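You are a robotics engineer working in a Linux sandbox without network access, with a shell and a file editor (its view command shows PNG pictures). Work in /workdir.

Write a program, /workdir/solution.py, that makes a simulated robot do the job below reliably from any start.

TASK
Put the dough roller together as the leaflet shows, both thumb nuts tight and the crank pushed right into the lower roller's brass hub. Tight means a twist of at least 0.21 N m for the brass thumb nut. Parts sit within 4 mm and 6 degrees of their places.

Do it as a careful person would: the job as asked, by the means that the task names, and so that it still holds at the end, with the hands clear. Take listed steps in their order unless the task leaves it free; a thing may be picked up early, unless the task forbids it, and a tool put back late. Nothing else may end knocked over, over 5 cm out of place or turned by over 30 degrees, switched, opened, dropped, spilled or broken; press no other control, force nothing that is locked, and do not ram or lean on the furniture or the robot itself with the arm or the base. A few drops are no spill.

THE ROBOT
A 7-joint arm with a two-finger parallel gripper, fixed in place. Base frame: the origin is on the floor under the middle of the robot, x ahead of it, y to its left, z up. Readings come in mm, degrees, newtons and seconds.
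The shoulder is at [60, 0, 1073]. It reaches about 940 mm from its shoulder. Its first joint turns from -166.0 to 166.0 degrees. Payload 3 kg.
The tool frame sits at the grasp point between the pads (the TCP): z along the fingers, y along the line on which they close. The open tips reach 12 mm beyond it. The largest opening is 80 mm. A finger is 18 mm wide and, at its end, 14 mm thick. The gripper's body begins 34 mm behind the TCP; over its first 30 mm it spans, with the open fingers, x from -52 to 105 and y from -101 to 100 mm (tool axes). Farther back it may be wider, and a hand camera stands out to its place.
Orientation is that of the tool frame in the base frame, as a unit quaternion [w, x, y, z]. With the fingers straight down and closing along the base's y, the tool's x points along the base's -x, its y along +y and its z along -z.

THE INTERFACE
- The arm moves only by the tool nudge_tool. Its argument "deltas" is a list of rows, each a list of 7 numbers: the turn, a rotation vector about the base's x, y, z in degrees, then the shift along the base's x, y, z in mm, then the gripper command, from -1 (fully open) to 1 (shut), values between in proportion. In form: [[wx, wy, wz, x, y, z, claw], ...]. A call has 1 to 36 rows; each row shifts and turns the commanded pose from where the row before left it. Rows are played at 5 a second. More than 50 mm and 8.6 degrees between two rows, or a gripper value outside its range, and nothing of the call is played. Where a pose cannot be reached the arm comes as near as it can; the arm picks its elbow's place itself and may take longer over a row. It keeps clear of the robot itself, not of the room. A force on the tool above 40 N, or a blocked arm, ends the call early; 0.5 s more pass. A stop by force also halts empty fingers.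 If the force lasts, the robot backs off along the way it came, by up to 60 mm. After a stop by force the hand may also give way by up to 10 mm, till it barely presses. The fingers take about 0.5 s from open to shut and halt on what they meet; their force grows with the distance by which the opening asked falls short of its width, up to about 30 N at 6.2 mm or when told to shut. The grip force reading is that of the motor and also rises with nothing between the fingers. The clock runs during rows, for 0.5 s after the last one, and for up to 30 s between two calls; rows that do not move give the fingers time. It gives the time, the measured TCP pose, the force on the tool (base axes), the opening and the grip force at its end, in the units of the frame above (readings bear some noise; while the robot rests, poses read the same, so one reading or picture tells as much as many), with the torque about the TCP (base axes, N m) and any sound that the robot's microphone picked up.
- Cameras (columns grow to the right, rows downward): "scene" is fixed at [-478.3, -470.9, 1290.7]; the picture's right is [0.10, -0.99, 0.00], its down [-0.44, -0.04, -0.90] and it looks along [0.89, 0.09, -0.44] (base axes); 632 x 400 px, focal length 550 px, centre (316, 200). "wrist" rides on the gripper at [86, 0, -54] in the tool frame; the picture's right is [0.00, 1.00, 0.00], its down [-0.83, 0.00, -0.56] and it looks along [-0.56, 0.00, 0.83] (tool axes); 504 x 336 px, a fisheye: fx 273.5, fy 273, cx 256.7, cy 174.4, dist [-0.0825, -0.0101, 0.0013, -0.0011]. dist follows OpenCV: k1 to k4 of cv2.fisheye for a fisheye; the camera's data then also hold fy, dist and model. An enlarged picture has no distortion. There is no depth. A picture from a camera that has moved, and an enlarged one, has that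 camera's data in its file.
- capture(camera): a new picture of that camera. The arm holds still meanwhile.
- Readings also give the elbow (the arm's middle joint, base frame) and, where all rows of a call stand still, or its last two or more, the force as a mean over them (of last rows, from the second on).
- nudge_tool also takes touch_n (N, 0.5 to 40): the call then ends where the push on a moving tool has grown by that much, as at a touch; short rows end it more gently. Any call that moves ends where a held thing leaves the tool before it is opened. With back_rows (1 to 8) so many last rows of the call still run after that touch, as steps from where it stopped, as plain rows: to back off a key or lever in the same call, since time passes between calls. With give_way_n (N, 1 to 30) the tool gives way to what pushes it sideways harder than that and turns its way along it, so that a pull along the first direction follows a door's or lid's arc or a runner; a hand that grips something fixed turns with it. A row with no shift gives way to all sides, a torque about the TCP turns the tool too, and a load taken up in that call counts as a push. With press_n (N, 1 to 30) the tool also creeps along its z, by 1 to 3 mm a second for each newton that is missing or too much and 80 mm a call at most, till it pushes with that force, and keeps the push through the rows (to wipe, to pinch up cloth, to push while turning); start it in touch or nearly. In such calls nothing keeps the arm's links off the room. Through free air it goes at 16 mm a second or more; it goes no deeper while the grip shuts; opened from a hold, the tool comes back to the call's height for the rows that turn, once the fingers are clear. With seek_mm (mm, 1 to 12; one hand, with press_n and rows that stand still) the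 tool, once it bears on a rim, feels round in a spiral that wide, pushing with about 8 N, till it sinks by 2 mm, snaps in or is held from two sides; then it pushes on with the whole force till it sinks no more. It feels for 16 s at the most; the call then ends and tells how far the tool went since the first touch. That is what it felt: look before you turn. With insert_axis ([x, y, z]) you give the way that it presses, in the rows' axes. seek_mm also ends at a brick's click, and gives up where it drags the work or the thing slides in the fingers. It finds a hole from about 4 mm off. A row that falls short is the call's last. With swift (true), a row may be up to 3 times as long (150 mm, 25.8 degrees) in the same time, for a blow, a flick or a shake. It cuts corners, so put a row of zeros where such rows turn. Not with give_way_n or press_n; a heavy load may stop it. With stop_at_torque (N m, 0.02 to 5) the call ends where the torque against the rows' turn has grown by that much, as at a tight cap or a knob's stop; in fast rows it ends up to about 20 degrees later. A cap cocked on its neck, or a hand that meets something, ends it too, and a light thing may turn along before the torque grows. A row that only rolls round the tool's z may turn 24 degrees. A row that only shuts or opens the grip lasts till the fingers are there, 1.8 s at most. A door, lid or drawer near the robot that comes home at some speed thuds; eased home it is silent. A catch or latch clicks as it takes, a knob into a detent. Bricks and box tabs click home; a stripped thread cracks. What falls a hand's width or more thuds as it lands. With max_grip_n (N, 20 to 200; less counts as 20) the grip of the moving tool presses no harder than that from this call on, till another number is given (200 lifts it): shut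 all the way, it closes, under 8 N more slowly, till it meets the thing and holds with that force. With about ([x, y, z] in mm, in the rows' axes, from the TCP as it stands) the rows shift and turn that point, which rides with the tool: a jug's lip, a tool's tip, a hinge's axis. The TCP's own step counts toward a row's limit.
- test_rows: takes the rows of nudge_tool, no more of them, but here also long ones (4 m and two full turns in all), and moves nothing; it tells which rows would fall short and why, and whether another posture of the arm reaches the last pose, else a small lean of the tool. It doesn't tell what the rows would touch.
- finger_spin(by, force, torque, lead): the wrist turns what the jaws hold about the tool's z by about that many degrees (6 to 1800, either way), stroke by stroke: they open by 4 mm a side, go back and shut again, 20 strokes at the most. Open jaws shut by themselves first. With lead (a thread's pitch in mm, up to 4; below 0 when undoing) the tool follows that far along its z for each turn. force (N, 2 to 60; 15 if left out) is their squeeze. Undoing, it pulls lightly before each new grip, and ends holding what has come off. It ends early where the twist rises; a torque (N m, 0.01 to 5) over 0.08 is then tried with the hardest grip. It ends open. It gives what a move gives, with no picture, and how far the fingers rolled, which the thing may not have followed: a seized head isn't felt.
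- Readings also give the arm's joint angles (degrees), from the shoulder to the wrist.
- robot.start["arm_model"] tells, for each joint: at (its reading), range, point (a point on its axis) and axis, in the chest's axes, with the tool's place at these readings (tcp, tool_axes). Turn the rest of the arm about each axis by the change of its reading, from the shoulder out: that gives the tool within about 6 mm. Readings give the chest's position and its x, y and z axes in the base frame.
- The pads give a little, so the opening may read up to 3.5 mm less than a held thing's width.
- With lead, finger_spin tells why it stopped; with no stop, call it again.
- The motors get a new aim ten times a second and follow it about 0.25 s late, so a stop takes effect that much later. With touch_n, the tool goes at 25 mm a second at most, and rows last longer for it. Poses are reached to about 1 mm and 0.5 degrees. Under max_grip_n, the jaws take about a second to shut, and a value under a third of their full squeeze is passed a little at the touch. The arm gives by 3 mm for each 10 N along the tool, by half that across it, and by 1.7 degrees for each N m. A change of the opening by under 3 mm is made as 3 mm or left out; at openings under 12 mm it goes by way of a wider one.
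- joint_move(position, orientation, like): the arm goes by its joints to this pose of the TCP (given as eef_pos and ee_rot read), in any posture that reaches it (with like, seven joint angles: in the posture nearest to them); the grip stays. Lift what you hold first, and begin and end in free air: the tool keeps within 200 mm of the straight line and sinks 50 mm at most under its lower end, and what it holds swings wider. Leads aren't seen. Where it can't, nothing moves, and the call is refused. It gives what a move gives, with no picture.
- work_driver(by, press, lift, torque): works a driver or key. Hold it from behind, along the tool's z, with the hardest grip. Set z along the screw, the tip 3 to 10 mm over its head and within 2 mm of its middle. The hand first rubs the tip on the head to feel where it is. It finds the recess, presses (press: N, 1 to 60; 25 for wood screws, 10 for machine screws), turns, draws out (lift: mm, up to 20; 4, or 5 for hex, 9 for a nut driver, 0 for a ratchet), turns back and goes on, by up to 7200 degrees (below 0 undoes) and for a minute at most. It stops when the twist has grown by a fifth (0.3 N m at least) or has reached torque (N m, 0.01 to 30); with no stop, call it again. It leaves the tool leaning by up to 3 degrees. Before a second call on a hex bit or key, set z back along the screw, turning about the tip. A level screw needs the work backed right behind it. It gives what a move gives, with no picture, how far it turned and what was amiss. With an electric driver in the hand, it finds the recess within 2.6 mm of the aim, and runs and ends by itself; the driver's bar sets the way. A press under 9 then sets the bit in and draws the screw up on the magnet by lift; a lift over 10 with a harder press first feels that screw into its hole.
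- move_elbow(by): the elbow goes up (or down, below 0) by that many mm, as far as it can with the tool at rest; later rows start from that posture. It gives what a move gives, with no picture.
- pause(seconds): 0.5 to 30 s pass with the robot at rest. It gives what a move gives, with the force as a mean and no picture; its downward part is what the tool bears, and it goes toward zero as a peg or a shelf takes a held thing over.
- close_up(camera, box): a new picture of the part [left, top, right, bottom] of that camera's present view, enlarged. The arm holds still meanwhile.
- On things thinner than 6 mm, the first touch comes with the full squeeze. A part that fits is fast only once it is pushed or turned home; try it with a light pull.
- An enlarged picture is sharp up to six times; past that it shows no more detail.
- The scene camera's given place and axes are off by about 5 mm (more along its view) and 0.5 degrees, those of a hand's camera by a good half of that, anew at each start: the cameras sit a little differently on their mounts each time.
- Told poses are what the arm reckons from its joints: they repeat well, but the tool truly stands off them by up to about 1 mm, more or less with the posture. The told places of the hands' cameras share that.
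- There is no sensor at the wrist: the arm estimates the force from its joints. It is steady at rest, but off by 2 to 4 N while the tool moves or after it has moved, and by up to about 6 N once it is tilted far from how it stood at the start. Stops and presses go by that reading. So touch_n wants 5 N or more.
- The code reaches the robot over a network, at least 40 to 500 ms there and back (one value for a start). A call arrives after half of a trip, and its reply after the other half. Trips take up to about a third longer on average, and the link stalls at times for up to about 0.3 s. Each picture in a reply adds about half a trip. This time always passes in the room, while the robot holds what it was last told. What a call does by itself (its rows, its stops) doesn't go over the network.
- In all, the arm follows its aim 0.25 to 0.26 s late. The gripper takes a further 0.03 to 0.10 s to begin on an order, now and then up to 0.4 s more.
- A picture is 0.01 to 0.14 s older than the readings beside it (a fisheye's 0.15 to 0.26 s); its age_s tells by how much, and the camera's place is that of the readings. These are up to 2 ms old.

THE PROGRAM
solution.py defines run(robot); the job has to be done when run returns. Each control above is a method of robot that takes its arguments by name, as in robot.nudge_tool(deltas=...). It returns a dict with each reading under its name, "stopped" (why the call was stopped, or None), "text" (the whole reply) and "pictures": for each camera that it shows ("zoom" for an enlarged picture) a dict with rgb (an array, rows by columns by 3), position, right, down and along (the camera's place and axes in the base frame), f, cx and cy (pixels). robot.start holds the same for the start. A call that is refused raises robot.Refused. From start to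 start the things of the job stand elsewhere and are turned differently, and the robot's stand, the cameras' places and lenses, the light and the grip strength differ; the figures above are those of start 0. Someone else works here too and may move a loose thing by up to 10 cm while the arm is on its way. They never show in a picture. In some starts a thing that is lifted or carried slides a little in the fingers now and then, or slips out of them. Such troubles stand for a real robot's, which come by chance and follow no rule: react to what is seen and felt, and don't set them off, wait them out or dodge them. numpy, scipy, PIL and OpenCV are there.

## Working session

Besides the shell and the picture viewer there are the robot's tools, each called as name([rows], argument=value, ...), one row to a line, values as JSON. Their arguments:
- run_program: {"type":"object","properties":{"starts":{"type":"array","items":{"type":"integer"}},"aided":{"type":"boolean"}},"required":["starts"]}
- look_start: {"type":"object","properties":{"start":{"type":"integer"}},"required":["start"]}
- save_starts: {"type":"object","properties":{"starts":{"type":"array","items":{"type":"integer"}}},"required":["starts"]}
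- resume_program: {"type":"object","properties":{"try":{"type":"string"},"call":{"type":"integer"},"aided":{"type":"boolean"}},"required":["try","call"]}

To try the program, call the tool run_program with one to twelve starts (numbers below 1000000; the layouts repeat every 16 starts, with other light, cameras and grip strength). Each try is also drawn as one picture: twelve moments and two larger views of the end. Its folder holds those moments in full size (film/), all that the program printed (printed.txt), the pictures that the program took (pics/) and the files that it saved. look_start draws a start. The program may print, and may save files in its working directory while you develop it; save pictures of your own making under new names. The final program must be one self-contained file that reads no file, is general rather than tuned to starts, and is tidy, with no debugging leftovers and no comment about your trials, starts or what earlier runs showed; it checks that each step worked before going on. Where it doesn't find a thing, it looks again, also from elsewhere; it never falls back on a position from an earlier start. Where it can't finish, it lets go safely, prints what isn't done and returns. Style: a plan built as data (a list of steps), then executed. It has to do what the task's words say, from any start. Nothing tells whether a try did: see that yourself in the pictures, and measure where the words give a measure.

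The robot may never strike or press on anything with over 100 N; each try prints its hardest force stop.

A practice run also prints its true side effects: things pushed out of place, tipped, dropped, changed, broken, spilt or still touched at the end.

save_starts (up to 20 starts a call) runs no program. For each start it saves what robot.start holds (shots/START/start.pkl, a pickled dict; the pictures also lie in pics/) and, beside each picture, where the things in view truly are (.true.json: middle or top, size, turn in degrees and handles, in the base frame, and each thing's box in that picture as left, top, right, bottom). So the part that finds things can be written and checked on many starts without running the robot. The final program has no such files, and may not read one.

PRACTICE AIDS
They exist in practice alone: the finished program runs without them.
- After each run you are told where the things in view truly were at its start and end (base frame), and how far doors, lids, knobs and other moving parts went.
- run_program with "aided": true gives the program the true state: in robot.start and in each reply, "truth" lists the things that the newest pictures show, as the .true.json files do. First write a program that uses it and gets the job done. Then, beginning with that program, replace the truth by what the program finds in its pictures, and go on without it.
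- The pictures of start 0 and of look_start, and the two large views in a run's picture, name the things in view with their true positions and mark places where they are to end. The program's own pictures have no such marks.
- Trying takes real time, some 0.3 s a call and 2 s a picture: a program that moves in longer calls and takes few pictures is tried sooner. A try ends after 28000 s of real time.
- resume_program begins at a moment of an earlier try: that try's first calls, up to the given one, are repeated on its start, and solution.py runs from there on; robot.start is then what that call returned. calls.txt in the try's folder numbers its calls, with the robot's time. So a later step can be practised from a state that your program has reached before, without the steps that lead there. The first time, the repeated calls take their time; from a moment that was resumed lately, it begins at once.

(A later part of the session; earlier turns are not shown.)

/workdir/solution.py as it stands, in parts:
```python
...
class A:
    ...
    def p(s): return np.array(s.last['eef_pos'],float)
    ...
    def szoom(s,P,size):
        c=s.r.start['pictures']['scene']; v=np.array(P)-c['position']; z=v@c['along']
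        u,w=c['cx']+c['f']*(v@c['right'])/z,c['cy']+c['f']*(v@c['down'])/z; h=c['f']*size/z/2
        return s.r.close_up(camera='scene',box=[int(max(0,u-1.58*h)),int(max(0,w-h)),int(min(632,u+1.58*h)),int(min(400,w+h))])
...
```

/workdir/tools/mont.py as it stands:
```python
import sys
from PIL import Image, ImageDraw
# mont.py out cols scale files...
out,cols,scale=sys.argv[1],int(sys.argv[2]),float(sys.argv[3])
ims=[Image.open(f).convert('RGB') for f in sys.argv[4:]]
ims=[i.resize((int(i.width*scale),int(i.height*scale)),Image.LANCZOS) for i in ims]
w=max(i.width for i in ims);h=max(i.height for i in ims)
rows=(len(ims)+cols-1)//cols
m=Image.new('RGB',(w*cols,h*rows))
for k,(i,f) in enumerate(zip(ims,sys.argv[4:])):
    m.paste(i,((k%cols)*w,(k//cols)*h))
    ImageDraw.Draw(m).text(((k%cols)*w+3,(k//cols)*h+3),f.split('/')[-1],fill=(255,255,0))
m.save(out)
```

View /tmp/a.png

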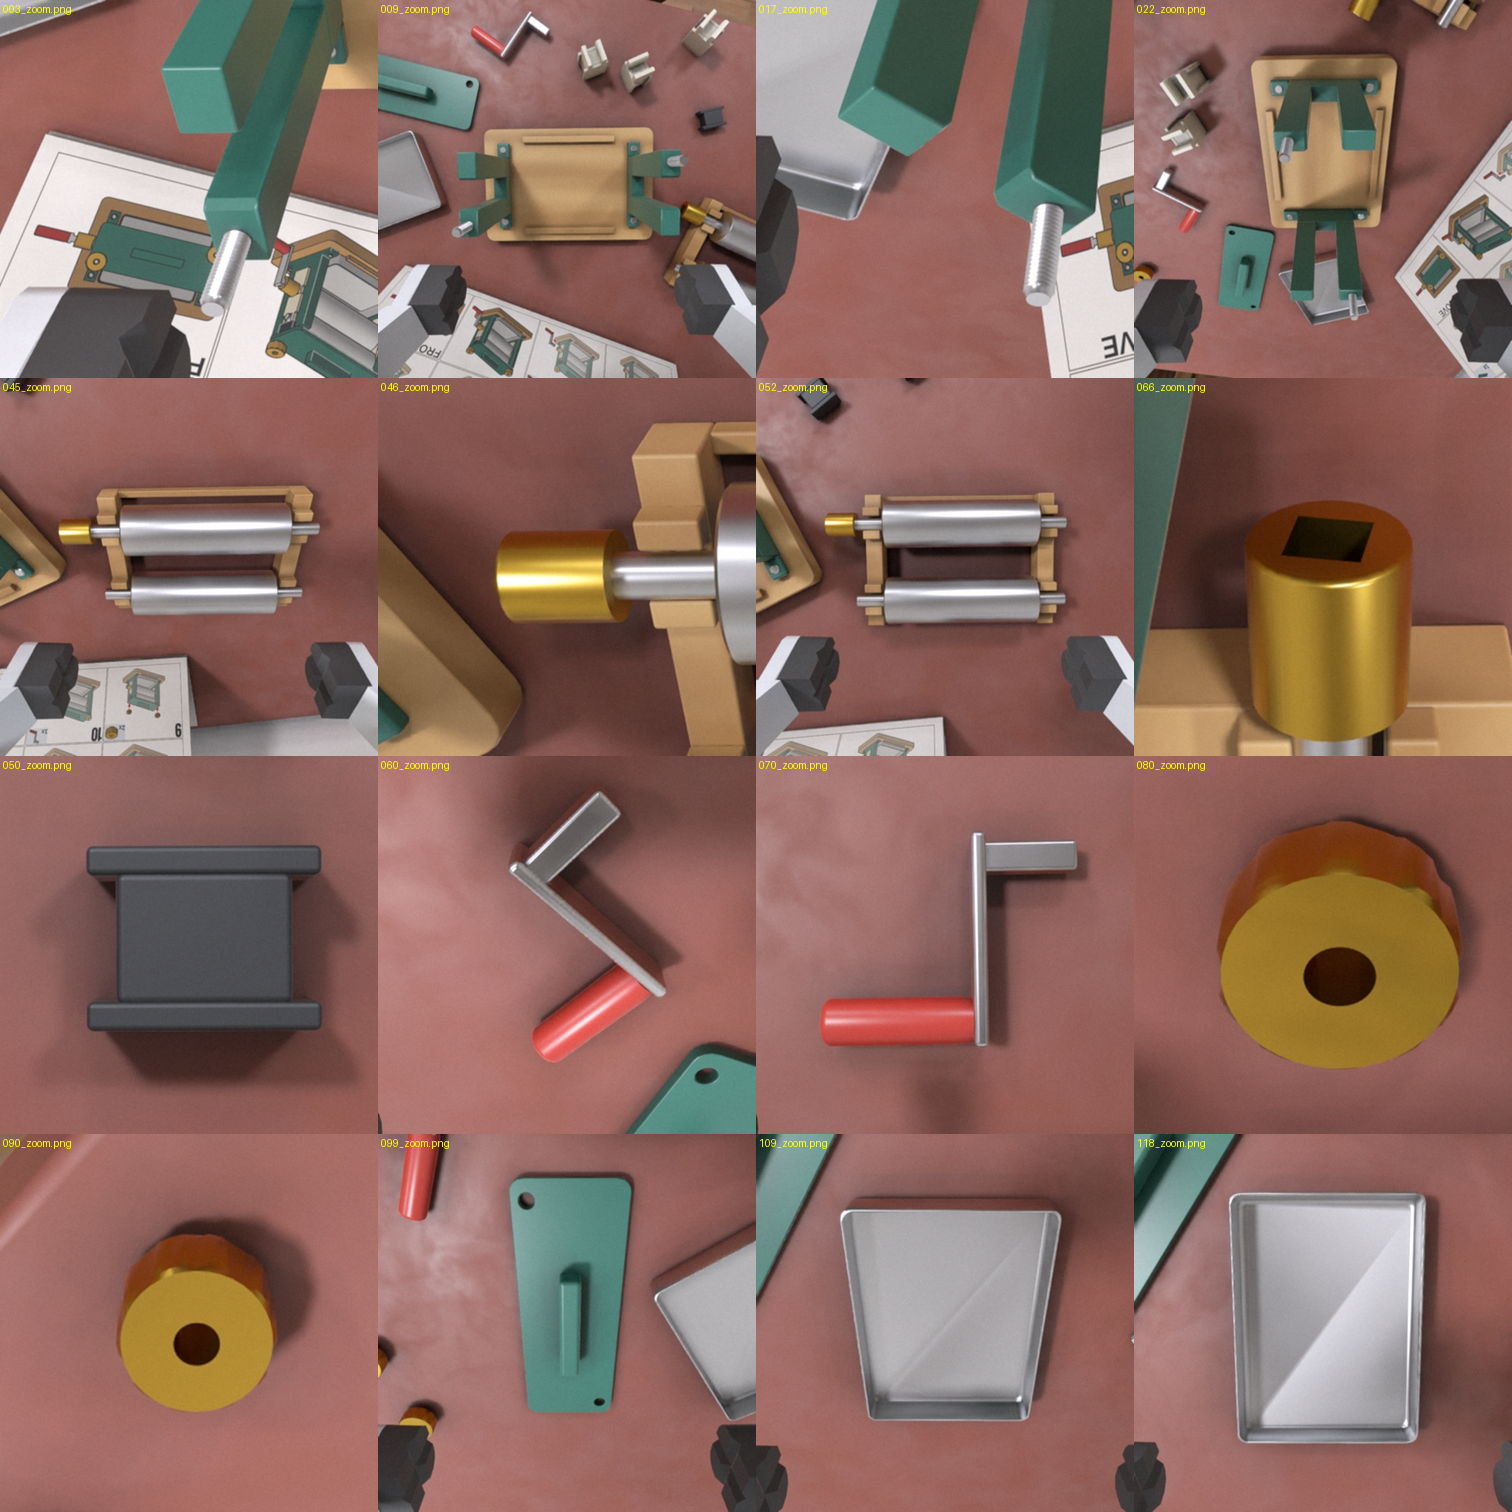

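```bash
mkdir -p /workdir/src; cd /workdir/src; cat > 00_base.py <<'E'
"""Puts the dough roller together in the leaflet's order.

Lengths are in mm, angles in degrees, forces in N. Poses are 4 x 4 matrices. Every part has an
edge model that is fitted to pictures of the wrist camera: on the table, in the hand and in its seat.
"""
from dataclasses import dataclass, field

import cv2
import numpy as np
from scipy.spatial import ConvexHull
from scipy.spatial.transform import Rotation

# ---------------------------------------------------------------- poses

X, Y, Z = np.eye(3)


def shift(x=0.0, y=0.0, z=0.0):
    pose = np.eye(4)
    pose[:3, 3] = x, y, z
    return pose


def turn(vector):
    """The turn about a rotation vector in degrees."""
    pose = np.eye(4)
    pose[:3, :3] = cv2.Rodrigues(np.radians(np.asarray(vector, float)))[0]
    return pose


def nudged(six):
    return shift(*six[:3]) @ turn(six[3:])


def inverse(pose):
    return np.linalg.inv(pose)


def carry(pose, points):
    return np.asarray(points, float) @ pose[:3, :3].T + pose[:3, 3]


def turn_vector(pose):
    return Rotation.from_matrix(pose[:3, :3]).as_rotvec(degrees=True)


def step_between(start, goal):
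    """The turn about the base's axes and the shift that lead from one pose to another."""
    return turn_vector(goal @ inverse(start)), goal[:3, 3] - start[:3, 3]


def apart(one, other):
    """How far two poses differ: (mm, degrees)."""
    angle, offset = step_between(one, other)
    return np.linalg.norm(offset), np.linalg.norm(angle)


def heading(vector):
    return np.degrees(np.arctan2(vector[1], vector[0]))


def wrapped(angle, middle=0.0, period=360.0):
    return (angle - middle + period / 2) % period - period / 2 + middle


def unit(vectors):
    return vectors / (np.linalg.norm(vectors, axis=-1, keepdims=True) + 1e-12)


def downward(yaw, pitch=0.0):
    """Fingers down; at yaw 0 the camera is on the -x side, and a pitch raises the camera."""
    return turn(yaw * Z) @ turn(180 * Y) @ turn(pitch * Y)

E
cat > 10_shapes.py <<'E'

# ---------------------------------------------------------------- shapes


def box(xs, ys, zs):
    return np.array([(x, y, z) for x in xs for y in ys for z in zs], float)


def ring(axis, middle, radius, height, sides=48):
    angles = np.arange(sides) * 2 * np.pi / sides
    flat = np.array(middle) + radius * np.c_[np.cos(angles), np.sin(angles)]
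    return np.insert(flat, axis, height, axis=1)


def rod(axis, middle, radius, ends, sides=48):
    return np.vstack([ring(axis, middle, radius, end, sides) for end in ends])


def outline(half_x, half_y, radius, z):
    """A level rectangle with rounded corners."""
    angles = np.radians([90 * corner + part for corner in range(4) for part in np.linspace(0, 90, 5)])
    signs = np.repeat([(1, 1), (-1, 1), (-1, -1), (1, -1)], 5, axis=0)
    flat = signs * (half_x - radius, half_y - radius) + radius * np.c_[np.cos(angles), np.sin(angles)]
    return np.insert(flat, 2, z, axis=1)


def slab(half_x, half_y, radius, zs):
    return np.vstack([outline(half_x, half_y, radius, z) for z in zs])


class Shape:
    """A union of convex solids, with points along the edges that a picture can show.

    loops are further edges, each as (corners, normal of the face that they lie in).
    shows picks the points of the solids' edges that are clear enough to be used.
    """

    def __init__(self, solids, spacing=1.0, loops=(), shows=None):
        self.solids = solids
        self.corners = np.vstack(solids)
        hulls = [ConvexHull(solid) for solid in solids]
        self.planes = [np.unique(hull.equations.round(5), axis=0) for hull in hulls]
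        edges = []
        for hull in hulls:
            normals = hull.equations[:, :3]
            for face, (corners, neighbours) in enumerate(zip(hull.simplices, hull.neighbors)):
                for k, other in enumerate(neighbours):
                    if other > face and normals[face] @ normals[other] < 0.9999:
                        edges.append((*hull.points[np.delete(corners, k)], normals[face], normals[other]))
        rows = self._along(edges, spacing)
        points, first, second = rows[:, 0], rows[:, 2], rows[:, 3]
        free = (self.distance(points + 0.3 * first - 0.05 * second) > 0.01) \
            & (self.distance(points + 0.3 * second - 0.05 * first) > 0.01)
        rows = rows[free & shows(points)] if shows else rows[free]
        sharp = (rows[:, 2] * rows[:, 3]).sum(1) < 0.75
        for corners, normal in loops:
            more = self._along([(a, b, normal, normal) for a, b in zip(corners, np.roll(corners, 1, 0))], spacing)
            rows, sharp = np.concatenate([rows, more]), np.r_[sharp, np.ones(len(more), bool)]
        self.points, self.tangents, self.first, self.second = rows.transpose(1, 0, 2)
        self.sharp = sharp

    @staticmethod
    def _along(edges, spacing):
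        rows = []
        for a, b, first, second in edges:
            count = max(1, round(np.linalg.norm(b - a) / spacing))
            rows += [(a + (b - a) * (k + 0.5) / count, unit(b - a), first, second) for k in range(count)]
        return np.array(rows)

    def distance(self, points):
        """A lower bound of the points' distance from the shape; below zero inside it."""
        return np.min([(points @ planes[:, :3].T + planes[:, 3]).max(1) for planes in self.planes], axis=0)

    def hides(self, points, eye, margin=-0.05):
        """Which points the shape, grown by the margin, hides from the eye."""
        rays = eye - points
        hidden = np.zeros(len(points), bool)
        for planes in self.planes:
            height = points @ planes[:, :3].T + planes[:, 3] - margin
            slope = rays @ planes[:, :3].T + 1e-9
            crossing = -height / slope
            enter = np.where(slope < 0, crossing, 0.0).max(1)
            leave = np.where(slope > 0, crossing, 1.0).min(1)
            hidden |= np.maximum(enter, 0.0) < np.minimum(leave, 1.0)
        return hidden

    def facing(self, eye):
        """The indices of the edge points that show from the eye, given in the shape's own axes."""
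        rays = eye - self.points
        one, other = (rays * self.first).sum(1) > 0, (rays * self.second).sum(1) > 0
        chosen = np.flatnonzero((one != other) | (one & other & self.sharp))
        return chosen[~self.hides(self.points[chosen], eye)]


BOTH = (1, -1)
SLOT_X = 85.0                            # the uprights' middles, from the frame's middle
STUDS = ((85.0, 26.0), (-85.0, -26.0))
POST_TOP, STUD_TOP = 156.5, 182.0


def frame_shape():
    solids = [slab(112, 75, 10, (0, 22))]
    for s, stud in zip(BOTH, STUDS):
        xs = (77.15 * s, 92.85 * s)
        solids += [box(xs, (-35.8, 35.8), (22, 50)), box(xs, (-55.6, 55.6), (22, 27)),
                   box((-59.7, 59.7), (56.6 * s, 64.4 * s), (22, 27.8)),
                   rod(2, stud, 4, (POST_TOP, STUD_TOP - 0.6), 16)]
        for t in BOTH:
            solids.append(np.vstack([box(xs, (12.55 * t, 35.8 * t), (50, POST_TOP - 2.7)),
                                     box(xs, (14.4 * t, 35.8 * t), (POST_TOP - 0.1,))]))
    return Shape(solids, 2.0, shows=lambda p: (abs(p[:, 1]) > 56) | (abs(p[:, 0]) > 95) | (p[:, 2] > 32))


def guide(height):
    """The H section that blocks and pads share."""
    return [box((8.6 * s, 12.5 * s), (-15.9, 15.9), (0, height)) for s in BOTH] \
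        + [box((-8.6, 8.6), (-11.8, 11.8), (0, height))]


def block_shape():
    ears = [np.vstack([box((-12.5, 12.5), (6.45 * s, 11.95 * s), (32, 45)),
                       box((-12.5, 12.5), (7.9 * s, 11.95 * s), (46.4,))]) for s in BOTH]
    return Shape(guide(32.1) + ears, 0.7)


def roller_shape(hub):
    solids = [rod(0, (0, 0), 22.5, (-70.4, 70.4)), rod(0, (0, 0), 6, (-100, 100), 24)]
    return Shape(solids + [rod(0, (0, 0), 11.3, (99.5, HUB_END))] * hub, 1.5)


def pan_shape():
    walls = [box((72.8 * s, 73.8 * s), (-50, 50), (0, 20)) for s in BOTH] \
        + [box((-69, 69), (53.9 * s, 54.9 * s), (0, 20)) for s in BOTH]
    return Shape([slab(73.8, 54.9, 6, (0, 1))] + walls, 2.0, [(outline(73.3, 54.4, 5.5, 20.2), Z)],
                 shows=lambda p: p[:, 2] < -1)


def plate_shape():
    return Shape([slab(97.7, 35.9, 8, (0, 5.9)), box((-38.5, 38.5), (-6.95, 6.95), (5.9, 23.4))], 1.5,
                 [(ring(2, stud, 4.6, 6.0, 24), Z) for stud in STUDS])


def nut_shape():
    return Shape([rod(2, (0, 0), 14.3, (4, 16.8)), rod(2, (0, 0), 9, (0, 4))], 1.0,
                 [(ring(2, (0, 0), 4.3, 16.9, 32), Z)], shows=lambda p: p[:, 2] > 16)


def crank_shape():
    """The origin is the shank's tip, x runs along the shank and y towards the handle."""
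    solids = [box((0, 30), (-4.7, 4.7), (-4.7, 4.7)), box((30, 34.2), (-7.4, 61.4), (-6.8, 6.8)),
              rod(0, (CRANK_THROW, 0), 8, (34.2, 82.5), 32)]
    return Shape(solids, 0.8)


def cradle_shape():
    solids = [box((75 * s, 93 * s), (-65, 65), (0, 31)) for s in BOTH]
    return Shape(solids + [box((-75, 75), (57 * s, 65 * s), (0, 12)) for s in BOTH], 3.0)


def fingers_shape(gap):
    solids = []
    for s in BOTH:
        inner = gap / 2
        solids += [box((-9.5, 9.5), (inner * s, (inner + 15) * s), (-10, 11)),
                   np.vstack([box((-10, 10), ((inner + 7) * s, (inner + 16) * s), (-8,)),
                              box((-11, 11), ((inner + 11) * s, (inner + 27) * s), (-22, -36))])]
    return Shape(solids, 3.0)


HUB_END, CRANK_THROW = 125.2, 54.0
FRAME, BLOCK, PAD = frame_shape(), block_shape(), Shape(guide(15.7), 0.7)
DRIVE, PLAIN, CRADLE = roller_shape(True), roller_shape(False), cradle_shape()
PAN, PLATE, NUT, CRANK = pan_shape(), plate_shape(), nut_shape(), crank_shape()

E
cat > 20_vision.py <<'E'

# ---------------------------------------------------------------- pictures and model fitting

MOUNT = np.array([[0, -0.8257, -0.5641, 86], [1, 0, 0, 0], [0, -0.5641, 0.8257, -54], [0, 0, 0, 1]])


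class View:
    """A picture with its camera. mend is the correction of the camera's told place."""

    def __init__(self, picture, mend):
        self.rgb = np.asarray(picture["rgb"])
        self.size = np.array(self.rgb.shape[1::-1])
        self.told = shift(*picture["position"])
        left, _, right = np.linalg.svd(np.array([picture[axis] for axis in ("right", "down", "along")]).T)
        self.told[:3, :3] = left @ right
        self.mend = mend
        self.focal = np.array([picture["f"], picture.get("fy") or picture["f"]])
        self.middle = np.array([picture["cx"], picture["cy"]])
        self.dist = picture.get("dist")
        self.image = cv2.GaussianBlur(np.sqrt(self.rgb.astype(np.float32) / 255), (0, 0), 1.0)
        self.covers = []                 # (shape, pose) of the hand and what else rides with the camera

    @property
    def camera(self):
        return self.told @ self.mend

    @property
    def eye(self):
        return self.camera[:3, 3]

    def project(self, points, camera=None):
        local = carry(inverse(self.camera if camera is None else camera), points)
        if self.dist is None:
            return self.middle + self.focal * local[..., :2] / np.maximum(local[..., 2:], 1.0)
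        reach = np.linalg.norm(local[..., :2], axis=-1, keepdims=True) + 1e-9
        angle = np.minimum(np.arctan2(reach, local[..., 2:]), 1.4)
        bent = angle * np.polyval([*self.dist[::-1], 1], angle ** 2)
        return self.middle + self.focal * bent * local[..., :2] / reach

    def inside(self, pixels, border=6):
        return ((pixels > border) & (pixels < self.size - border)).all(-1)

    def scale(self, points):
        """Pixels per mm at these points."""
        return self.focal[0] / np.linalg.norm(points - self.eye, axis=-1)

    def edges(self, shape, pose, others=(), most=500):
        """The shape's edge points that this picture shows, and the edges' directions, in its own axes."""
        chosen = shape.facing(carry(inverse(pose), self.eye))
        chosen = chosen[self.inside(self.project(carry(pose, shape.points[chosen])))]
        chosen = chosen[np.linspace(0, len(chosen) - 1, min(len(chosen), 2 * most)).astype(int)]
        for margin, group in ((1.0, self.covers), (-0.3, others)):
            for other, place in group:
                back = inverse(place)
                points = carry(back @ pose, shape.points[chosen])
                chosen = chosen[~other.hides(points, carry(back, self.eye), margin)]
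        chosen = chosen[np.linspace(0, len(chosen) - 1, min(len(chosen), most)).astype(int)]
        return shape.points[chosen], shape.tangents[chosen]

    def across(self, points, tangents):
        """Where edge points lie in the picture, and the unit vectors across the edges there."""
        pixels = self.project(points)
        along = unit(self.project(points + 0.05 * tangents) - pixels)
        return pixels, along[..., ::-1] * (-1, 1)

    def nearest_edges(self, pixels, normals, reach):
        """How far along each normal the likeliest edge lies, in pixels, and how clear it is (0 to 1)."""
        offsets = np.arange(-np.ceil(reach) - 1, np.ceil(reach) + 1.1, 0.5)
        profile = 0.0
        for side in (-2, 0, 2):
            at = (pixels + side * normals[:, ::-1] * (1, -1))[:, None] + offsets[:, None] * normals[:, None]
            profile = profile + cv2.remap(self.image, at.astype(np.float32), None, cv2.INTER_LINEAR,
                                          borderMode=cv2.BORDER_REPLICATE) / 3
        change = np.linalg.norm(profile[:, 2:] - profile[:, :-2], axis=2)
        before, at, after, offsets = change[:, :-2], change[:, 1:-1], change[:, 2:], offsets[2:-2]
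        merit = np.where((at > before) & (at >= after), np.sqrt(at) * np.exp(-(offsets / reach) ** 2), 0)
        best = np.arange(len(pixels)), merit.argmax(1)
        bend = np.minimum(before[best] - 2 * at[best] + after[best], -1e-9)
        found = offsets[best[1]] + np.clip(0.25 * (before[best] - after[best]) / bend, -0.5, 0.5)
        return found, np.where(merit[best] > 0, np.clip((at[best] - 0.004) / 0.015, 0, 1), 0)


@dataclass
class Fit:
    pose: np.ndarray
    support: float                       # the share of the model's edge points that lie on an edge of the picture
    count: int                           # how many edge points were in view


def fit(shape, pose, views, slack, reaches=(3, 2, 1.2, 0.7, 0.5), others=(), pivot=None, mend_slack=None):
    """Moves the pose till the shape's edges lie on those of the pictures.

    slack is the expected error of the pose along and about the pivot's axes (by default its own).
    With mend_slack the cameras' common correction is fitted too.
    """
    pivot = pose if pivot is None else pivot
    slack = np.r_[slack, np.zeros(6) if mend_slack is None else mend_slack]
    free = np.flatnonzero(slack)
    state, rest, mend = np.zeros(12), inverse(pivot) @ pose, views[0].mend.copy()

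    def placed(values):
        return pivot @ nudged(values[:6]) @ rest

    def misses(values):
        here, mended = placed(values), mend @ nudged(values[6:])
        return np.concatenate([((view.project(carry(here, points), view.told @ mended) - seen) * normals).sum(1)
                               for view, points, seen, normals in matches])

    support, count = 0.0, 0
    for reach in reaches:
        matches, weights, grains = [], [], []
        here = placed(state)
        for view in views:
            points, tangents = view.edges(shape, here, others)
            if len(points) > 5:
                pixels, normals = view.across(carry(here, points), tangents @ here[:3, :3].T)
                scale = view.scale(carry(here, points))
                found, clear = view.nearest_edges(pixels, normals, max(2.0, reach * np.median(scale)))
                matches.append((view, points, pixels + found[:, None] * normals, normals / scale[:, None]))
                weights.append(clear)
                grains.append(1 / scale)
        if not matches:
            return Fit(pose, 0.0, 0)
        weights, grains, miss = np.concatenate(weights), np.concatenate(grains), misses(state)
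        slopes = np.array([(misses(state + 0.01 * np.eye(12)[k]) - miss) / 0.01 for k in free]).T
        change, left = np.zeros(len(free)), miss
        width = np.maximum(0.35 * reach, 0.6 * grains)
        for _ in range(8):
            pull = weights / (1 + (left / width) ** 2) / width ** 2 / 12
            change = -np.linalg.solve(slopes.T @ (slopes * pull[:, None]) + np.diag(slack[free] ** -2.0),
                                      slopes.T @ (pull * miss) + state[free] / slack[free] ** 2)
            left = miss + slopes @ change
        state[free] += change
        if mend_slack is not None:
            views[0].mend[:] = mend @ nudged(state[6:])
        support, count = np.mean(weights * (abs(left) < np.maximum(0.4, grains))), len(left)
    return Fit(placed(state), support, count)

E
cat > 30_arm.py <<'E'

# ---------------------------------------------------------------- the arm and its camera

OPEN = 80.0


def attitude(pose):
    """Splits a tool's orientation into its yaw and its lean (a level rotation vector)."""
    axis = np.cross(-Z, pose[:3, 2])
    lean = unit(axis) * np.degrees(np.arctan2(np.linalg.norm(axis), -pose[2, 2]))
    return heading(-(turn(-lean) @ pose)[:3, 0]), lean


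class Arm:
    def __init__(self, robot):
        self.robot = robot
        self.claw = -1.0
        self.mend = np.eye(4)
        self.shoulder = np.array(robot.start["chest position"], float) + 60 * X
        self.lens = View(robot.start["pictures"]["wrist"], self.mend)
        self.note(robot.start)

    def note(self, reply):
        self.reply = reply
        w, x, y, z = reply["ee_rot"]
        self.pose = shift(*reply["eef_pos"])
        self.pose[:3, :3] = Rotation.from_quat([x, y, z, w]).as_matrix()
        self.gap = reply["finger_gap"]
        self.force = np.array(reply["ft_force"], float)
        return reply

    def rows(self, start, goals, mm=45.0, degrees=8.0):
        rows = []
        for goal in goals:
            angle, offset = step_between(start, goal)
            count = int(max(1, np.ceil(np.linalg.norm(offset) / mm), np.ceil(np.linalg.norm(angle) / degrees)))
            rows += [[*map(float, np.r_[angle, offset] / count), self.claw]] * count
            start = goal
        return rows

    def play(self, rows, **options):
        """Plays rows in as many calls as it takes; tells why they were stopped, if they were."""
        for first in range(0, len(rows), 36):
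            if self.note(self.robot.nudge_tool(deltas=rows[first:first + 36], **options))["stopped"]:
                break
        return self.reply["stopped"]

    def still(self, count=1):
        return [[0.0] * 6 + [self.claw]] * count

    def go(self, *goals, mm=45.0, degrees=8.0, **options):
        return self.play(self.rows(self.pose, goals, mm, degrees), **options)

    def settle(self, goal, mm=0.3, degrees=0.25, tries=5):
        """Repeats small steps till the measured pose is the goal."""
        for _ in range(tries):
            off, askew = apart(self.pose, goal)
            if off < mm and askew < degrees:
                break
            self.go(goal)

    def open_to(self, width, **options):
        self.claw = float(np.clip(1 - 2 * width / OPEN, -1, 1))
        self.play(self.still(2), **options)

    def polar(self, pose):
        """Radius, bearing and height of the TCP, the yaw that the wrist can take there, and the lean."""
        offset = pose[:3, 3] - self.shoulder
        bearing = heading(offset)
        yaw, lean = attitude(pose)
        return np.array([np.hypot(*offset[:2]), bearing, pose[2, 3], wrapped(yaw - bearing, 45), *lean[:2]])

    def arc(self, start, goal):
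        """Poses that lead round the shoulder from start to goal, turning the wrist the way that it can."""
        a, b = self.polar(start), self.polar(goal)
        length = np.linalg.norm((b - a)[:3] * (1, np.radians(max(a[0], b[0])), 1))
        angle = abs(b[1] + b[3] - a[1] - a[3]) + np.linalg.norm(b[4:] - a[4:])
        poses = []
        for radius, bearing, z, yaw, *lean in np.linspace(a, b, int(max(length / 44, angle / 7.9)) + 2)[1:]:
            x, y, _ = self.shoulder + carry(turn(bearing * Z), radius * X)
            poses.append(shift(x, y, z) @ turn([*lean, 0]) @ downward(bearing + yaw))
        return poses

    def look(self, points=None):
        """A wrist picture: the whole view, or an enlarged one that holds these points."""
        if points is None:
            picture = self.note(self.robot.capture(camera="wrist"))["pictures"]["wrist"]
        else:
            pixels = self.lens.project(points, self.pose @ MOUNT @ self.mend)
            low = np.clip(pixels.min(0) - 4, 0, self.lens.size - 24)
            high = np.clip(pixels.max(0) + 4, low + 24, self.lens.size)
            reply = self.robot.close_up(camera="wrist", box=[int(v) for v in (*low, *high)])
            picture = reply["pictures"]["zoom"]
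        view = View(picture, self.mend)
        view.tool = view.told @ inverse(MOUNT)
        view.covers = [(fingers_shape(self.gap), view.tool)]
        return view


def aimed(target, yaw, pitch, distance):
    """The tool pose whose camera looks straight at the target from that far."""
    camera = downward(yaw, pitch) @ MOUNT
    camera[:3, 3] = target - distance * camera[:3, 2]
    return camera @ inverse(MOUNT)

E
cat > ../dev/dbg.py <<'E'

import sys, time, pickle, json
np.set_printoptions(precision=2, suppress=True, linewidth=200)
_n = [0]
def draw(view, items, name, others=()):
    im = np.ascontiguousarray(view.rgb[..., ::-1])
    for k, (shape, pose) in enumerate(items):
        pts, _ = view.edges(shape, pose, [it for j, it in enumerate(items) if j != k] + list(others), 700)
        for u in view.project(carry(pose, pts)):
            cv2.circle(im, tuple((u * 8).round().astype(int)), 6, ((255, 0, 0), (255, 0, 255), (0, 255, 255))[k % 3], -1, cv2.LINE_AA, 3)
    _n[0] += 1
    cv2.imwrite('o%03d_%s.jpg' % (_n[0], name), im)
def six(pose):
    return np.r_[pose[:3, 3], turn_vector(pose)]
def state(arm, tag=''):
    r = arm.reply
    print(tag, 't', r['time_s'], 'p', r['eef_pos'], 'F', r['ft_force'], 'T', r['wrist_torque'], 'gap', r['finger_gap'], r['grip_force'], 'J', np.round(r['joint angles']).astype(int), r['stopped'] or '')
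E
cat > ../build.sh <<'E'
#!/bin/bash
# usage: build.sh [experiment files]
cd /workdir; cat src/*.py "$@" > solution.py; python -c "import ast;ast.parse(open('/workdir/solution.py').read())"; wc -l solution.py
E
chmod +x ../build.sh; cd ..; ./build.sh dev/dbg.py; time python -c "
import solution as s
for n in 'FRAME BLOCK PAD DRIVE PLAIN PAN PLATE NUT CRANK'.split(): print(n,len(getattr(s,n).points))
import pickle; d=pickle.load(open('shots/1/start.pkl','rb')); print(d.keys()); print({k:v for k,v in d['pictures']['wrist'].items() if k!='rgb'}); print(d['chest position'])"
```

```text
507 solution.py
FRAME 2808
BLOCK 1126
PAD 552
DRIVE 6600
PLAIN 5712
PAN 250
PLATE 988
NUT 176
CRANK 2615
dict_keys(['stopped', 'text', 'time_s', 'eef_pos', 'ee_rot', 'ft_force', 'wrist_torque', 'finger_gap', 'grip_force', 'joint angles', 'elbow', 'chest position', 'chest axes', 'pictures', 'arm_model'])
{'position': array([ 206.1,  477.3, 1155.7]), 'right': array([-0.,  1., -0.]), 'down': array([0.83, 0.  , 0.56]), 'along': array([ 0.56, -0.  , -0.83]), 'f': 273.5, 'cx': 256.7, 'cy': 174.4, 'fy': 273.0, 'dist': array([-0.08, -0.01,  0.  , -0.  ]), 'model': 'fisheye', 'age_s': 0.178}
[0.1, -0.1, 1073.2]
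real	0m1.171s
user	0m1.212s
sys	0m0.154s
```

```bash
cd /workdir; cat > dev/e_common.py <<'E'

def tpose(t, dz=0):
    return shift(t['centre'][0], t['centre'][1], 740 + dz) @ turn(t['yaw'] * Z)
TR = json.load(open('/workdir/runs/008_start1/truth.json'))
def things(name): return [t for t in TR if name in t['name']]
def transit(arm, goal, z=1000):
    up = arm.pose.copy(); up[2, 3] = max(z, up[2, 3]); over = goal.copy(); over[2, 3] = max(z, goal[2, 3])
    arm.go(up, *arm.arc(up, over), goal)
    if apart(arm.pose, goal)[0] > 2: state(arm, 'SHORT')
def bearing(arm, pose): return heading(pose[:3, 3] - arm.shoulder)
TABLE = (5, 5, .3, .1, .1, 5)
def measure(arm, shape, pose, yaw, pitch=10, dist=190, name='m', slack=TABLE):
    c = carry(pose, shape.corners)
    transit(arm, aimed(c.mean(0), yaw, pitch, dist))
    v = arm.look(np.vstack([c + 6 * d for d in (X, -X, Y, -Y)]))
    f = fit(shape, pose, [v], slack); draw(v, [(shape, f.pose)], name)
    print(name, six(f.pose), round(f.support, 2), f.count)
    return f.pose
def in_hand(arm, shape, grasp, slack=(3, .5, 1, .5, 3, .5), name='hand', extra=None, others=()):
    c = carry(arm.pose @ grasp, shape.corners)
    v = arm.look(np.vstack([c + 4 * d for d in (X, -X, Y, -Y)] + ([] if extra is None else [extra])))
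    f = fit(shape, v.tool @ grasp, [v], slack, pivot=v.tool, others=others)
    g = inverse(v.tool) @ f.pose
    print(name, 'change', six(g @ inverse(grasp)), round(f.support, 2), f.count)
    draw(v, [(shape, f.pose)] + list(others), name)
    return g, v
def calibrate(arm):
    F = tpose(things('frame')[0]); az = bearing(arm, F); views = []
    for o, pitch in ((-70, 5), (0, 15), (70, 5), (150, 25)):
        transit(arm, aimed(carry(F, 95 * Z), az + o, pitch, 300), 1040); state(arm)
        views.append(arm.look(carry(F, FRAME.corners)))
    t = time.time()
    f = fit(FRAME, F, views, (5, 5, 3, .05, .05, 3), (5, 4, 3, 2, 1.2, .8, .6), mend_slack=(3, 3, 4, .4, .4, .4))
    print('frame', six(f.pose), f.support, f.count, 'mend', six(arm.mend), time.time() - t)
    for v in views: draw(v, [(FRAME, f.pose)], 'cal')
    pickle.dump((f.pose, arm.mend), open('/workdir/dev/cal1.pkl', 'wb')) if False else None
    return f.pose
E
cat > dev/e1.py <<'E'

def run(robot):
    sys.stdout = open('log.txt', 'w', buffering=1)
    arm = Arm(robot)
    F = calibrate(arm)
    # pan
    P = tpose(things('pan')[0])
    P = measure(arm, PAN, P, bearing(arm, P), 10, 270, 'pan')
    g = shift(0, -54.4, 13) @ downward(0)          # tool in part
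    transit(arm, P @ shift(z=40) @ g); arm.open_to(20)
    arm.go(P @ shift(z=10) @ g); arm.go(P @ g, touch_n=6); state(arm, 'at pan')
    arm.open_to(0); state(arm, 'shut')
    arm.go(P @ shift(z=20) @ g, mm=10); arm.play(arm.still(3)); state(arm, 'lifted')
    G, v = in_hand(arm, PAN, inverse(g), (3, 1, 2, 5, 3, 2))
    seat = F @ shift(z=22)
    transit(arm, seat @ shift(z=175) @ inverse(G), 1000); state(arm, 'over')
    G, v = in_hand(arm, PAN, G, (3, 1, 2, 5, 3, 2), others=[(FRAME, F)])
    arm.settle(seat @ shift(z=175) @ inverse(G))
    arm.go(seat @ shift(z=15) @ inverse(G), mm=15); state(arm, 'low')
    arm.settle(seat @ shift(z=15) @ inverse(G))
    arm.go(seat @ shift(z=-3) @ inverse(G), touch_n=6, mm=3); state(arm, 'down')
    print(six(inverse(seat) @ arm.pose @ G))
    arm.open_to(14); state(arm, 'open')
    arm.go(shift(z=200) @ arm.pose, mm=25)
    arm.open_to(80)
    # block
    B = tpose(things('block')[3])
    B = measure(arm, BLOCK, B, bearing(arm, B), 10, 170, 'block')
    for yaw in (90, -90):
        g = shift(z=42) @ downward(yaw, 8)
        print(arm.polar(B @ g), arm.polar(F @ g))
E
./build.sh dev/dbg.py dev/e_common.py dev/e1.py
```

```text
575 solution.py
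```

run_program(starts=[1])

```text
start 1: the program ran to its end; ended at 63 s after 37 calls; force stops 0; side effects: none; picture: runs/010_start1/film.png
truly, at the start (base frame, mm): dough roller frame middle [403.0, 382.0, 831.0], turned -31.0 degrees; steel flour pan middle [628.0, 249.0, 750.0], turned -11.0 degrees; cream bearing block middle [252.0, 303.0, 763.0], turned 172.0 degrees; cream bearing block middle [154.0, 306.0, 763.0], turned 19.0 degrees; cream bearing block middle [293.0, 260.0, 763.0], turned 80.0 degrees; cream bearing block middle [58.0, 414.0, 763.0], turned 143.0 degrees; black pressure pad middle [191.0, 405.0, 748.0], turned 71.0 degrees; black pressure pad middle [108.0, 462.0, 748.0], turned 67.0 degrees; drive roller middle [227.0, 581.0, 768.0], turned -57.0 degrees; plain roller middle [282.0, 633.0, 768.0], turned -57.0 degrees; green bridge plate middle [527.0, 152.0, 752.0], turned -45.0 degrees; crank with a red handle middle [364.0, 167.0, 748.0], turned -67.0 degrees; brass thumb nut middle [440.0, 14.0, 748.0], turned -27.0 degrees; brass thumb nut middle [507.0, -19.0, 748.0], turned 44.0 degrees; wooden roller cradle middle [250.0, 612.0, 755.0], turned -57.0 degrees; leaflet middle [611.0, 585.0, 873.0], turned -52.0 degrees
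truly, at the end (base frame, mm): dough roller frame middle [403.0, 382.0, 831.0], turned -31.0 degrees; steel flour pan middle [717.0, 235.0, 750.0], turned -11.0 degrees; cream bearing block middle [252.0, 303.0, 763.0], turned 172.0 degrees; cream bearing block middle [154.0, 306.0, 763.0], turned 19.0 degrees; cream bearing block middle [293.0, 260.0, 763.0], turned 80.0 degrees; cream bearing block middle [58.0, 414.0, 763.0], turned 143.0 degrees; black pressure pad middle [191.0, 405.0, 748.0], turned 71.0 degrees; black pressure pad middle [108.0, 462.0, 748.0], turned 67.0 degrees; drive roller middle [227.0, 581.0, 768.0], turned -57.0 degrees; plain roller middle [282.0, 633.0, 768.0], turned -57.0 degrees; brass thumb nut middle [507.0, -19.0, 748.0], turned 44.0 degrees; wooden roller cradle middle [250.0, 612.0, 755.0], turned -57.0 degrees
```

```bash
cd /workdir; cat runs/010_start1/log.txt; python tools/mont.py /tmp/a.png 4 0.75 runs/010_start1/o*.jpg
```

```text
 t 1.9 p [342.2, 405.8, 1034.9] F [-1.1, -1.4, 2.4] T [0.08, 0.03, 0.11] gap 80.0 0.0 J [ 56  -6  -2 131   6  56  72] 
 t 5.7 p [382.1, 360.5, 1043.5] F [-0.4, 0.4, 1.4] T [0.01, 0.01, 0.03] gap 80.0 0.2 J [ 54  -1  -5 121   0  74   0] 
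 t 9.4 p [434.3, 323.9, 1035.2] F [-1.7, -0.5, 1.9] T [-0.04, -0.22, 0.22] gap 80.0 0.1 J [ 51  -6  -8 131  -7  57 -72] 
 t 13.8 p [396.2, 379.6, 1045.4] F [0.8, -1.4, 1.3] T [0.05, -0.07, -0.14] gap 80.0 0.1 J [  59  -13  -10  143  -29   31 -126] 
frame [403.22 381.46 740.06  -0.07  -0.01 -30.79] 0.86252576 2000 mend [-0.33  1.65  3.64 -0.02 -0.22  0.39] 0.2530968189239502
pan [626.85 248.77 740.76   0.04  -0.06 -11.3 ] 0.99 250
at pan t 28.9 p [615.9, 194.8, 754.1] F [0.3, -0.5, 2.1] T [0.03, 0.08, 0.3] gap 20.0 0.0 J [ 40  40 -19 115  27  29  13] 
shut t 30.2 p [615.7, 194.8, 754.1] F [1.1, -0.7, 2.2] T [0.04, 0.11, 0.27] gap 0.0 28.1 J [ 40  40 -19 115  26  28  13] 
lifted t 32.7 p [616.3, 195.6, 772.6] F [-2.1, 0.0, 1.0] T [-0.05, -0.16, -0.05] gap 0.0 27.6 J [ 41  38 -20 116  25  30  14] 
hand change [ 0.32  0.32 -0.04  0.05  1.01 -1.14] 0.28 189
over t 37.1 p [375.5, 334.4, 951.2] F [-0.2, -0.1, 2.8] T [-0.05, -0.16, 0.06] gap 0.0 28.3 J [ 66  -5 -19 144  -4  40  82] 
hand change [ 0.47 -0.19 -1.    0.35  0.27  0.33] 0.21 190
low t 45.3 p [376.8, 334.8, 788.8] F [0.1, -0.2, 2.6] T [-0.05, 0.04, 0.24] gap 0.0 27.9 J [ 63  21 -13 144  13  16  69] 
down t 51.8 p [375.7, 334.5, 781.5] F [-0.2, -1.7, 4.2] T [-0.14, 0.09, 0.19] gap 0.0 28.2 J [ 62  22 -13 144  14  15  69] stopped in row 5: the force on the tool changed by as much as was asked; the commanded pose now lies on the row's line, as far along as the tool got
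[-0.5   0.05  7.32 -0.08 -0.04  0.13]
open t 53.2 p [375.7, 334.5, 781.6] F [0.5, -0.6, 1.9] T [-0.05, 0.06, 0.12] gap 14.0 0.0 J [ 62  22 -13 144  14  15  69] 
block [ 58.54 413.85 739.97  -0.03  -0.01 143.06] 0.92 500
[413.95  90.22 781.97 142.84   6.4   -4.83] [513.19  48.04 782.06  11.17  -6.94   4.1 ]
[413.95  90.22 781.97 -37.16  -6.39   4.78] [513.19  48.04 782.06 191.17   6.8   -4.09]
```

View /tmp/a.png

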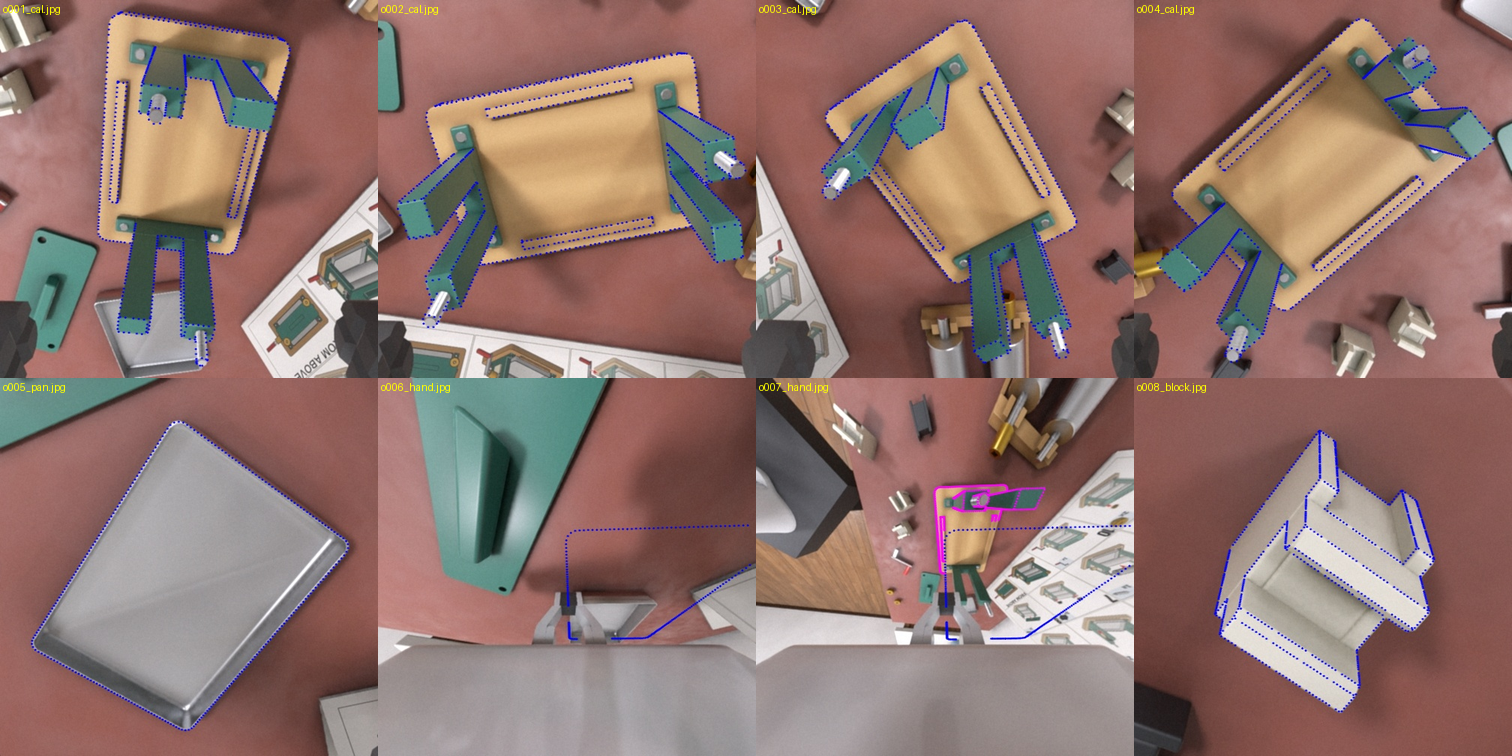

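```bash
cd /workdir; cat >> dev/e_common.py <<'E'
def now_truth(arm, name, near):
    arm.look()
    ts = [t for t in arm.reply['truth'] if name in t['name']]
    return min(ts, key=lambda t: np.linalg.norm(np.array(t['centre'][:2]) - near[:2, 3]))
def pick(arm, shape, P, g, width, name, rise=45, slack=(3, .5, 1, .5, 3, .5), base=tpose, **kw):
    for _ in range(3):
        transit(arm, shift(z=rise) @ P @ g, 990); arm.open_to(width)
        Q = base(now_truth(arm, name, P))
        if apart(Q, P)[0] < 5: break
        print('moved', six(Q)); P = Q @ turn(Z * 180 * round(wrapped(heading(P[:3, 0]) - heading(Q[:3, 0])) / 180))
    c = carry(P, shape.corners)
    v = arm.look(np.vstack([c + 6 * d for d in (X, -X, Y, -Y)]))
    f = fit(shape, P, [v], TABLE, pivot=shift(*P[:3, 3])); draw(v, [(shape, f.pose)], name); P = f.pose
    print(name, six(f.pose), round(f.support, 2), f.count)
    arm.go(shift(z=22) @ P @ g); arm.settle(shift(z=22) @ P @ g); arm.go(P @ g, touch_n=7); arm.settle(P @ g); state(arm, 'at ' + name)
    arm.open_to(0, **kw); state(arm, 'shut'); G = inverse(arm.pose) @ P
    arm.go(shift(z=30) @ arm.pose, mm=10); arm.play(arm.still(3)); state(arm, 'lifted')
    G, v = in_hand(arm, shape, G, slack)
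    return G
def over_seat(arm, shape, G, F, seat, h, slack=(2, 1, 1, .5, 2, .5), placed=()):
    transit(arm, F @ shift(z=h) @ seat @ inverse(G), 990)
    arm.settle(F @ shift(z=h) @ seat @ inverse(G))
    G, v = in_hand(arm, shape, G, slack, others=[(FRAME, F)], extra=carry(F @ shift(seat[0, 3]), box((-15, 15), (-40, 40), (120, 182))))
    f = fit(FRAME, F, [v], (1, 1, .3, .05, .05, .3), (2, 1.2, .8, .5), others=[(shape, v.tool @ G)] + list(placed), pivot=F @ shift(seat[0, 3], 0, 150))
    print('frame change', six(inverse(F @ seat) @ f.pose @ seat), round(f.support, 2), f.count)
    return G, f.pose
def lower(arm, G, F, seat, h0, h1, touch=6, mm=3):
    arm.go(F @ shift(z=h0) @ seat @ inverse(G), mm=20); arm.settle(F @ shift(z=h0) @ seat @ inverse(G), tries=8)
    print(' above', six(inverse(F @ seat) @ arm.pose @ G)); state(arm)
    arm.go(F @ shift(z=h1) @ seat @ inverse(G), touch_n=touch, mm=mm)
    print(' down', six(inverse(F @ seat) @ arm.pose @ G)); state(arm)
def release(arm, width, up=100):
    arm.open_to(width); print('open:', arm.reply['text'][-200:].replace('\n', ' | '))
    arm.go(shift(z=up) @ arm.pose, mm=20); state(arm, 'up')
def calibrate(arm):
    F = tpose(things('frame')[0]); az = bearing(arm, F); views = []
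    for o, pitch, at, d in ((-70, 5, 95 * Z, 300), (0, 15, 95 * Z, 330), (0, 0, (85, 0, 150), 150), (70, 5, 95 * Z, 300), (90, 10, (-85, 0, 150), 155), (160, 25, 95 * Z, 300)):
        goal = aimed(carry(F, at), az + o, pitch, d); transit(arm, goal, 1000)
        views.append(arm.look(carry(F, FRAME.corners if d > 200 else box((-20, 20), (-45, 45), (-30, 32)) + at)))
    f = fit(FRAME, F, views, (5, 5, 3, .05, .05, 3), (5, 4, 3, 2, 1.2, .8, .6), mend_slack=(3, 3, 4, .4, .4, .4))
    print('frame', six(f.pose), f.support, f.count, 'mend', six(arm.mend))
    return f.pose
E
cat > dev/e1.py <<'E'

def run(robot):
    sys.stdout = open('log.txt', 'w', buffering=1)
    arm = Arm(robot)
    F = calibrate(arm)
    G = pick(arm, PAN, tpose(things('pan')[0]), shift(0, -54.4, 13) @ downward(0), 20, 'pan', slack=(3, 1, 2, 5, 3, 2))
    seat = shift(z=22)
    G, _ = over_seat(arm, PAN, G, F, seat, 175, (3, 1, 2, 5, 3, 2))
    lower(arm, G, F, seat, 15, -3); release(arm, 14, 200)
    # block
    B = tpose(things('block')[3])
    g = shift(z=42) @ downward(-90, 8)
    G = pick(arm, BLOCK, B, g, 40, 'block')
    seat = shift(85, 0, 50) @ turn(180 * Z)
    print('tool in frame', six(seat @ inverse(G)), (seat @ inverse(G))[:3, 2])
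    G, F2 = over_seat(arm, BLOCK, G, F, seat, 112)
    lower(arm, G, F2, seat, 108.5, 25)
    arm.look(carry(F @ seat, box((-30, 30), (-40, 40), (0, 140))))
    release(arm, 32, 100)
    arm.look(carry(F @ seat, box((-30, 30), (-40, 40), (0, 140))))
E
./build.sh dev/dbg.py dev/e_common.py dev/e1.py
```

```text
606 solution.py
```

run_program(starts=[1], aided=true)

```text
start 1: the program crashed; ended at 29 s after 16 calls; force stops 0; side effects: none; picture: runs/011_start1/film.png
truly, at the start (base frame, mm): dough roller frame middle [403.0, 382.0, 831.0], turned -31.0 degrees; steel flour pan middle [628.0, 249.0, 750.0], turned -11.0 degrees; cream bearing block middle [252.0, 303.0, 763.0], turned 172.0 degrees; cream bearing block middle [154.0, 306.0, 763.0], turned 19.0 degrees; cream bearing block middle [293.0, 260.0, 763.0], turned 80.0 degrees; cream bearing block middle [58.0, 414.0, 763.0], turned 143.0 degrees; black pressure pad middle [191.0, 405.0, 748.0], turned 71.0 degrees; black pressure pad middle [108.0, 462.0, 748.0], turned 67.0 degrees; drive roller middle [227.0, 581.0, 768.0], turned -57.0 degrees; plain roller middle [282.0, 633.0, 768.0], turned -57.0 degrees; green bridge plate middle [527.0, 152.0, 752.0], turned -45.0 degrees; crank with a red handle middle [364.0, 167.0, 748.0], turned -67.0 degrees; brass thumb nut middle [440.0, 14.0, 748.0], turned -27.0 degrees; brass thumb nut middle [507.0, -19.0, 748.0], turned 44.0 degrees; wooden roller cradle middle [250.0, 612.0, 755.0], turned -57.0 degrees; leaflet middle [611.0, 585.0, 873.0], turned -52.0 degrees
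truly, at the end (base frame, mm): dough roller frame middle [403.0, 382.0, 831.0], turned -31.0 degrees; steel flour pan middle [628.0, 249.0, 750.0], turned -11.0 degrees; cream bearing block middle [252.0, 303.0, 763.0], turned 172.0 degrees; cream bearing block middle [154.0, 306.0, 763.0], turned 19.0 degrees; cream bearing block middle [293.0, 260.0, 763.0], turned 80.0 degrees; cream bearing block middle [58.0, 414.0, 763.0], turned 143.0 degrees; black pressure pad middle [191.0, 405.0, 748.0], turned 71.0 degrees; black pressure pad middle [108.0, 462.0, 748.0], turned 67.0 degrees; drive roller middle [227.0, 581.0, 768.0], turned -57.0 degrees; plain roller middle [282.0, 633.0, 768.0], turned -57.0 degrees; green bridge plate middle [527.0, 152.0, 752.0], turned -45.0 degrees; crank with a red handle middle [364.0, 167.0, 748.0], turned -67.0 degrees; brass thumb nut middle [440.0, 14.0, 748.0], turned -27.0 degrees; brass thumb nut middle [507.0, -19.0, 748.0], turned 44.0 degrees; leaflet middle [611.0, 585.0, 873.0], turned -52.0 degrees
Traceback (most recent call last):
  File "solution.py", line 592, in run
    G = pick(arm, PAN, tpose(things('pan')[0]), shift(0, -54.4, 13) @ downward(0), 20, 'pan', slack=(3, 1, 2, 5, 3, 2))
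  File "solution.py", line 552, in pick
    Q = base(now_truth(arm, name, P))
             ~~~~~~~~~^^^^^^^^^^^^^^
  File "solution.py", line 546, in now_truth
    arm.look()
    ~~~~~~~~^^
  File "solution.py", line 472, in look
    picture = self.note(self.robot.capture(camera="wrist"))["pictures"]["wrist"]
              ~~~~~~~~~^^^^^^^^^^^^^^^^^^^^^^^^^^^^^^^^^^^^
  File "solution.py", line 410, in note
    w, x, y, z = reply["ee_rot"]
                 ~~~~~^^^^^^^^^^
KeyError: 'ee_rot'
```

```bash
cd /workdir; d=$(ls -d runs/*/ | tail -1); cat $d/log.txt; python tools/mont.py /tmp/a.png 4 0.75 $d/o*.jpg $(ls $d/pics/*zoom.png | tail -2)
```

```text
frame [403.12 381.52 739.7   -0.1   -0.02 -30.5 ] 0.82246304 3000 mend [-1.76  1.31  4.09 -0.05  0.05  0.11]Traceback (most recent call last):
  File "/workdir/tools/mont.py", line 5, in <module>
    ims=[Image.open(f).convert('RGB') for f in sys.argv[4:]]
         ~~~~~~~~~~^^^
    fp = builtins.open(filename, "rb")
FileNotFoundError: [Errno 2] No such file or directory: 'runs/011_start1//o*.jpg'
```

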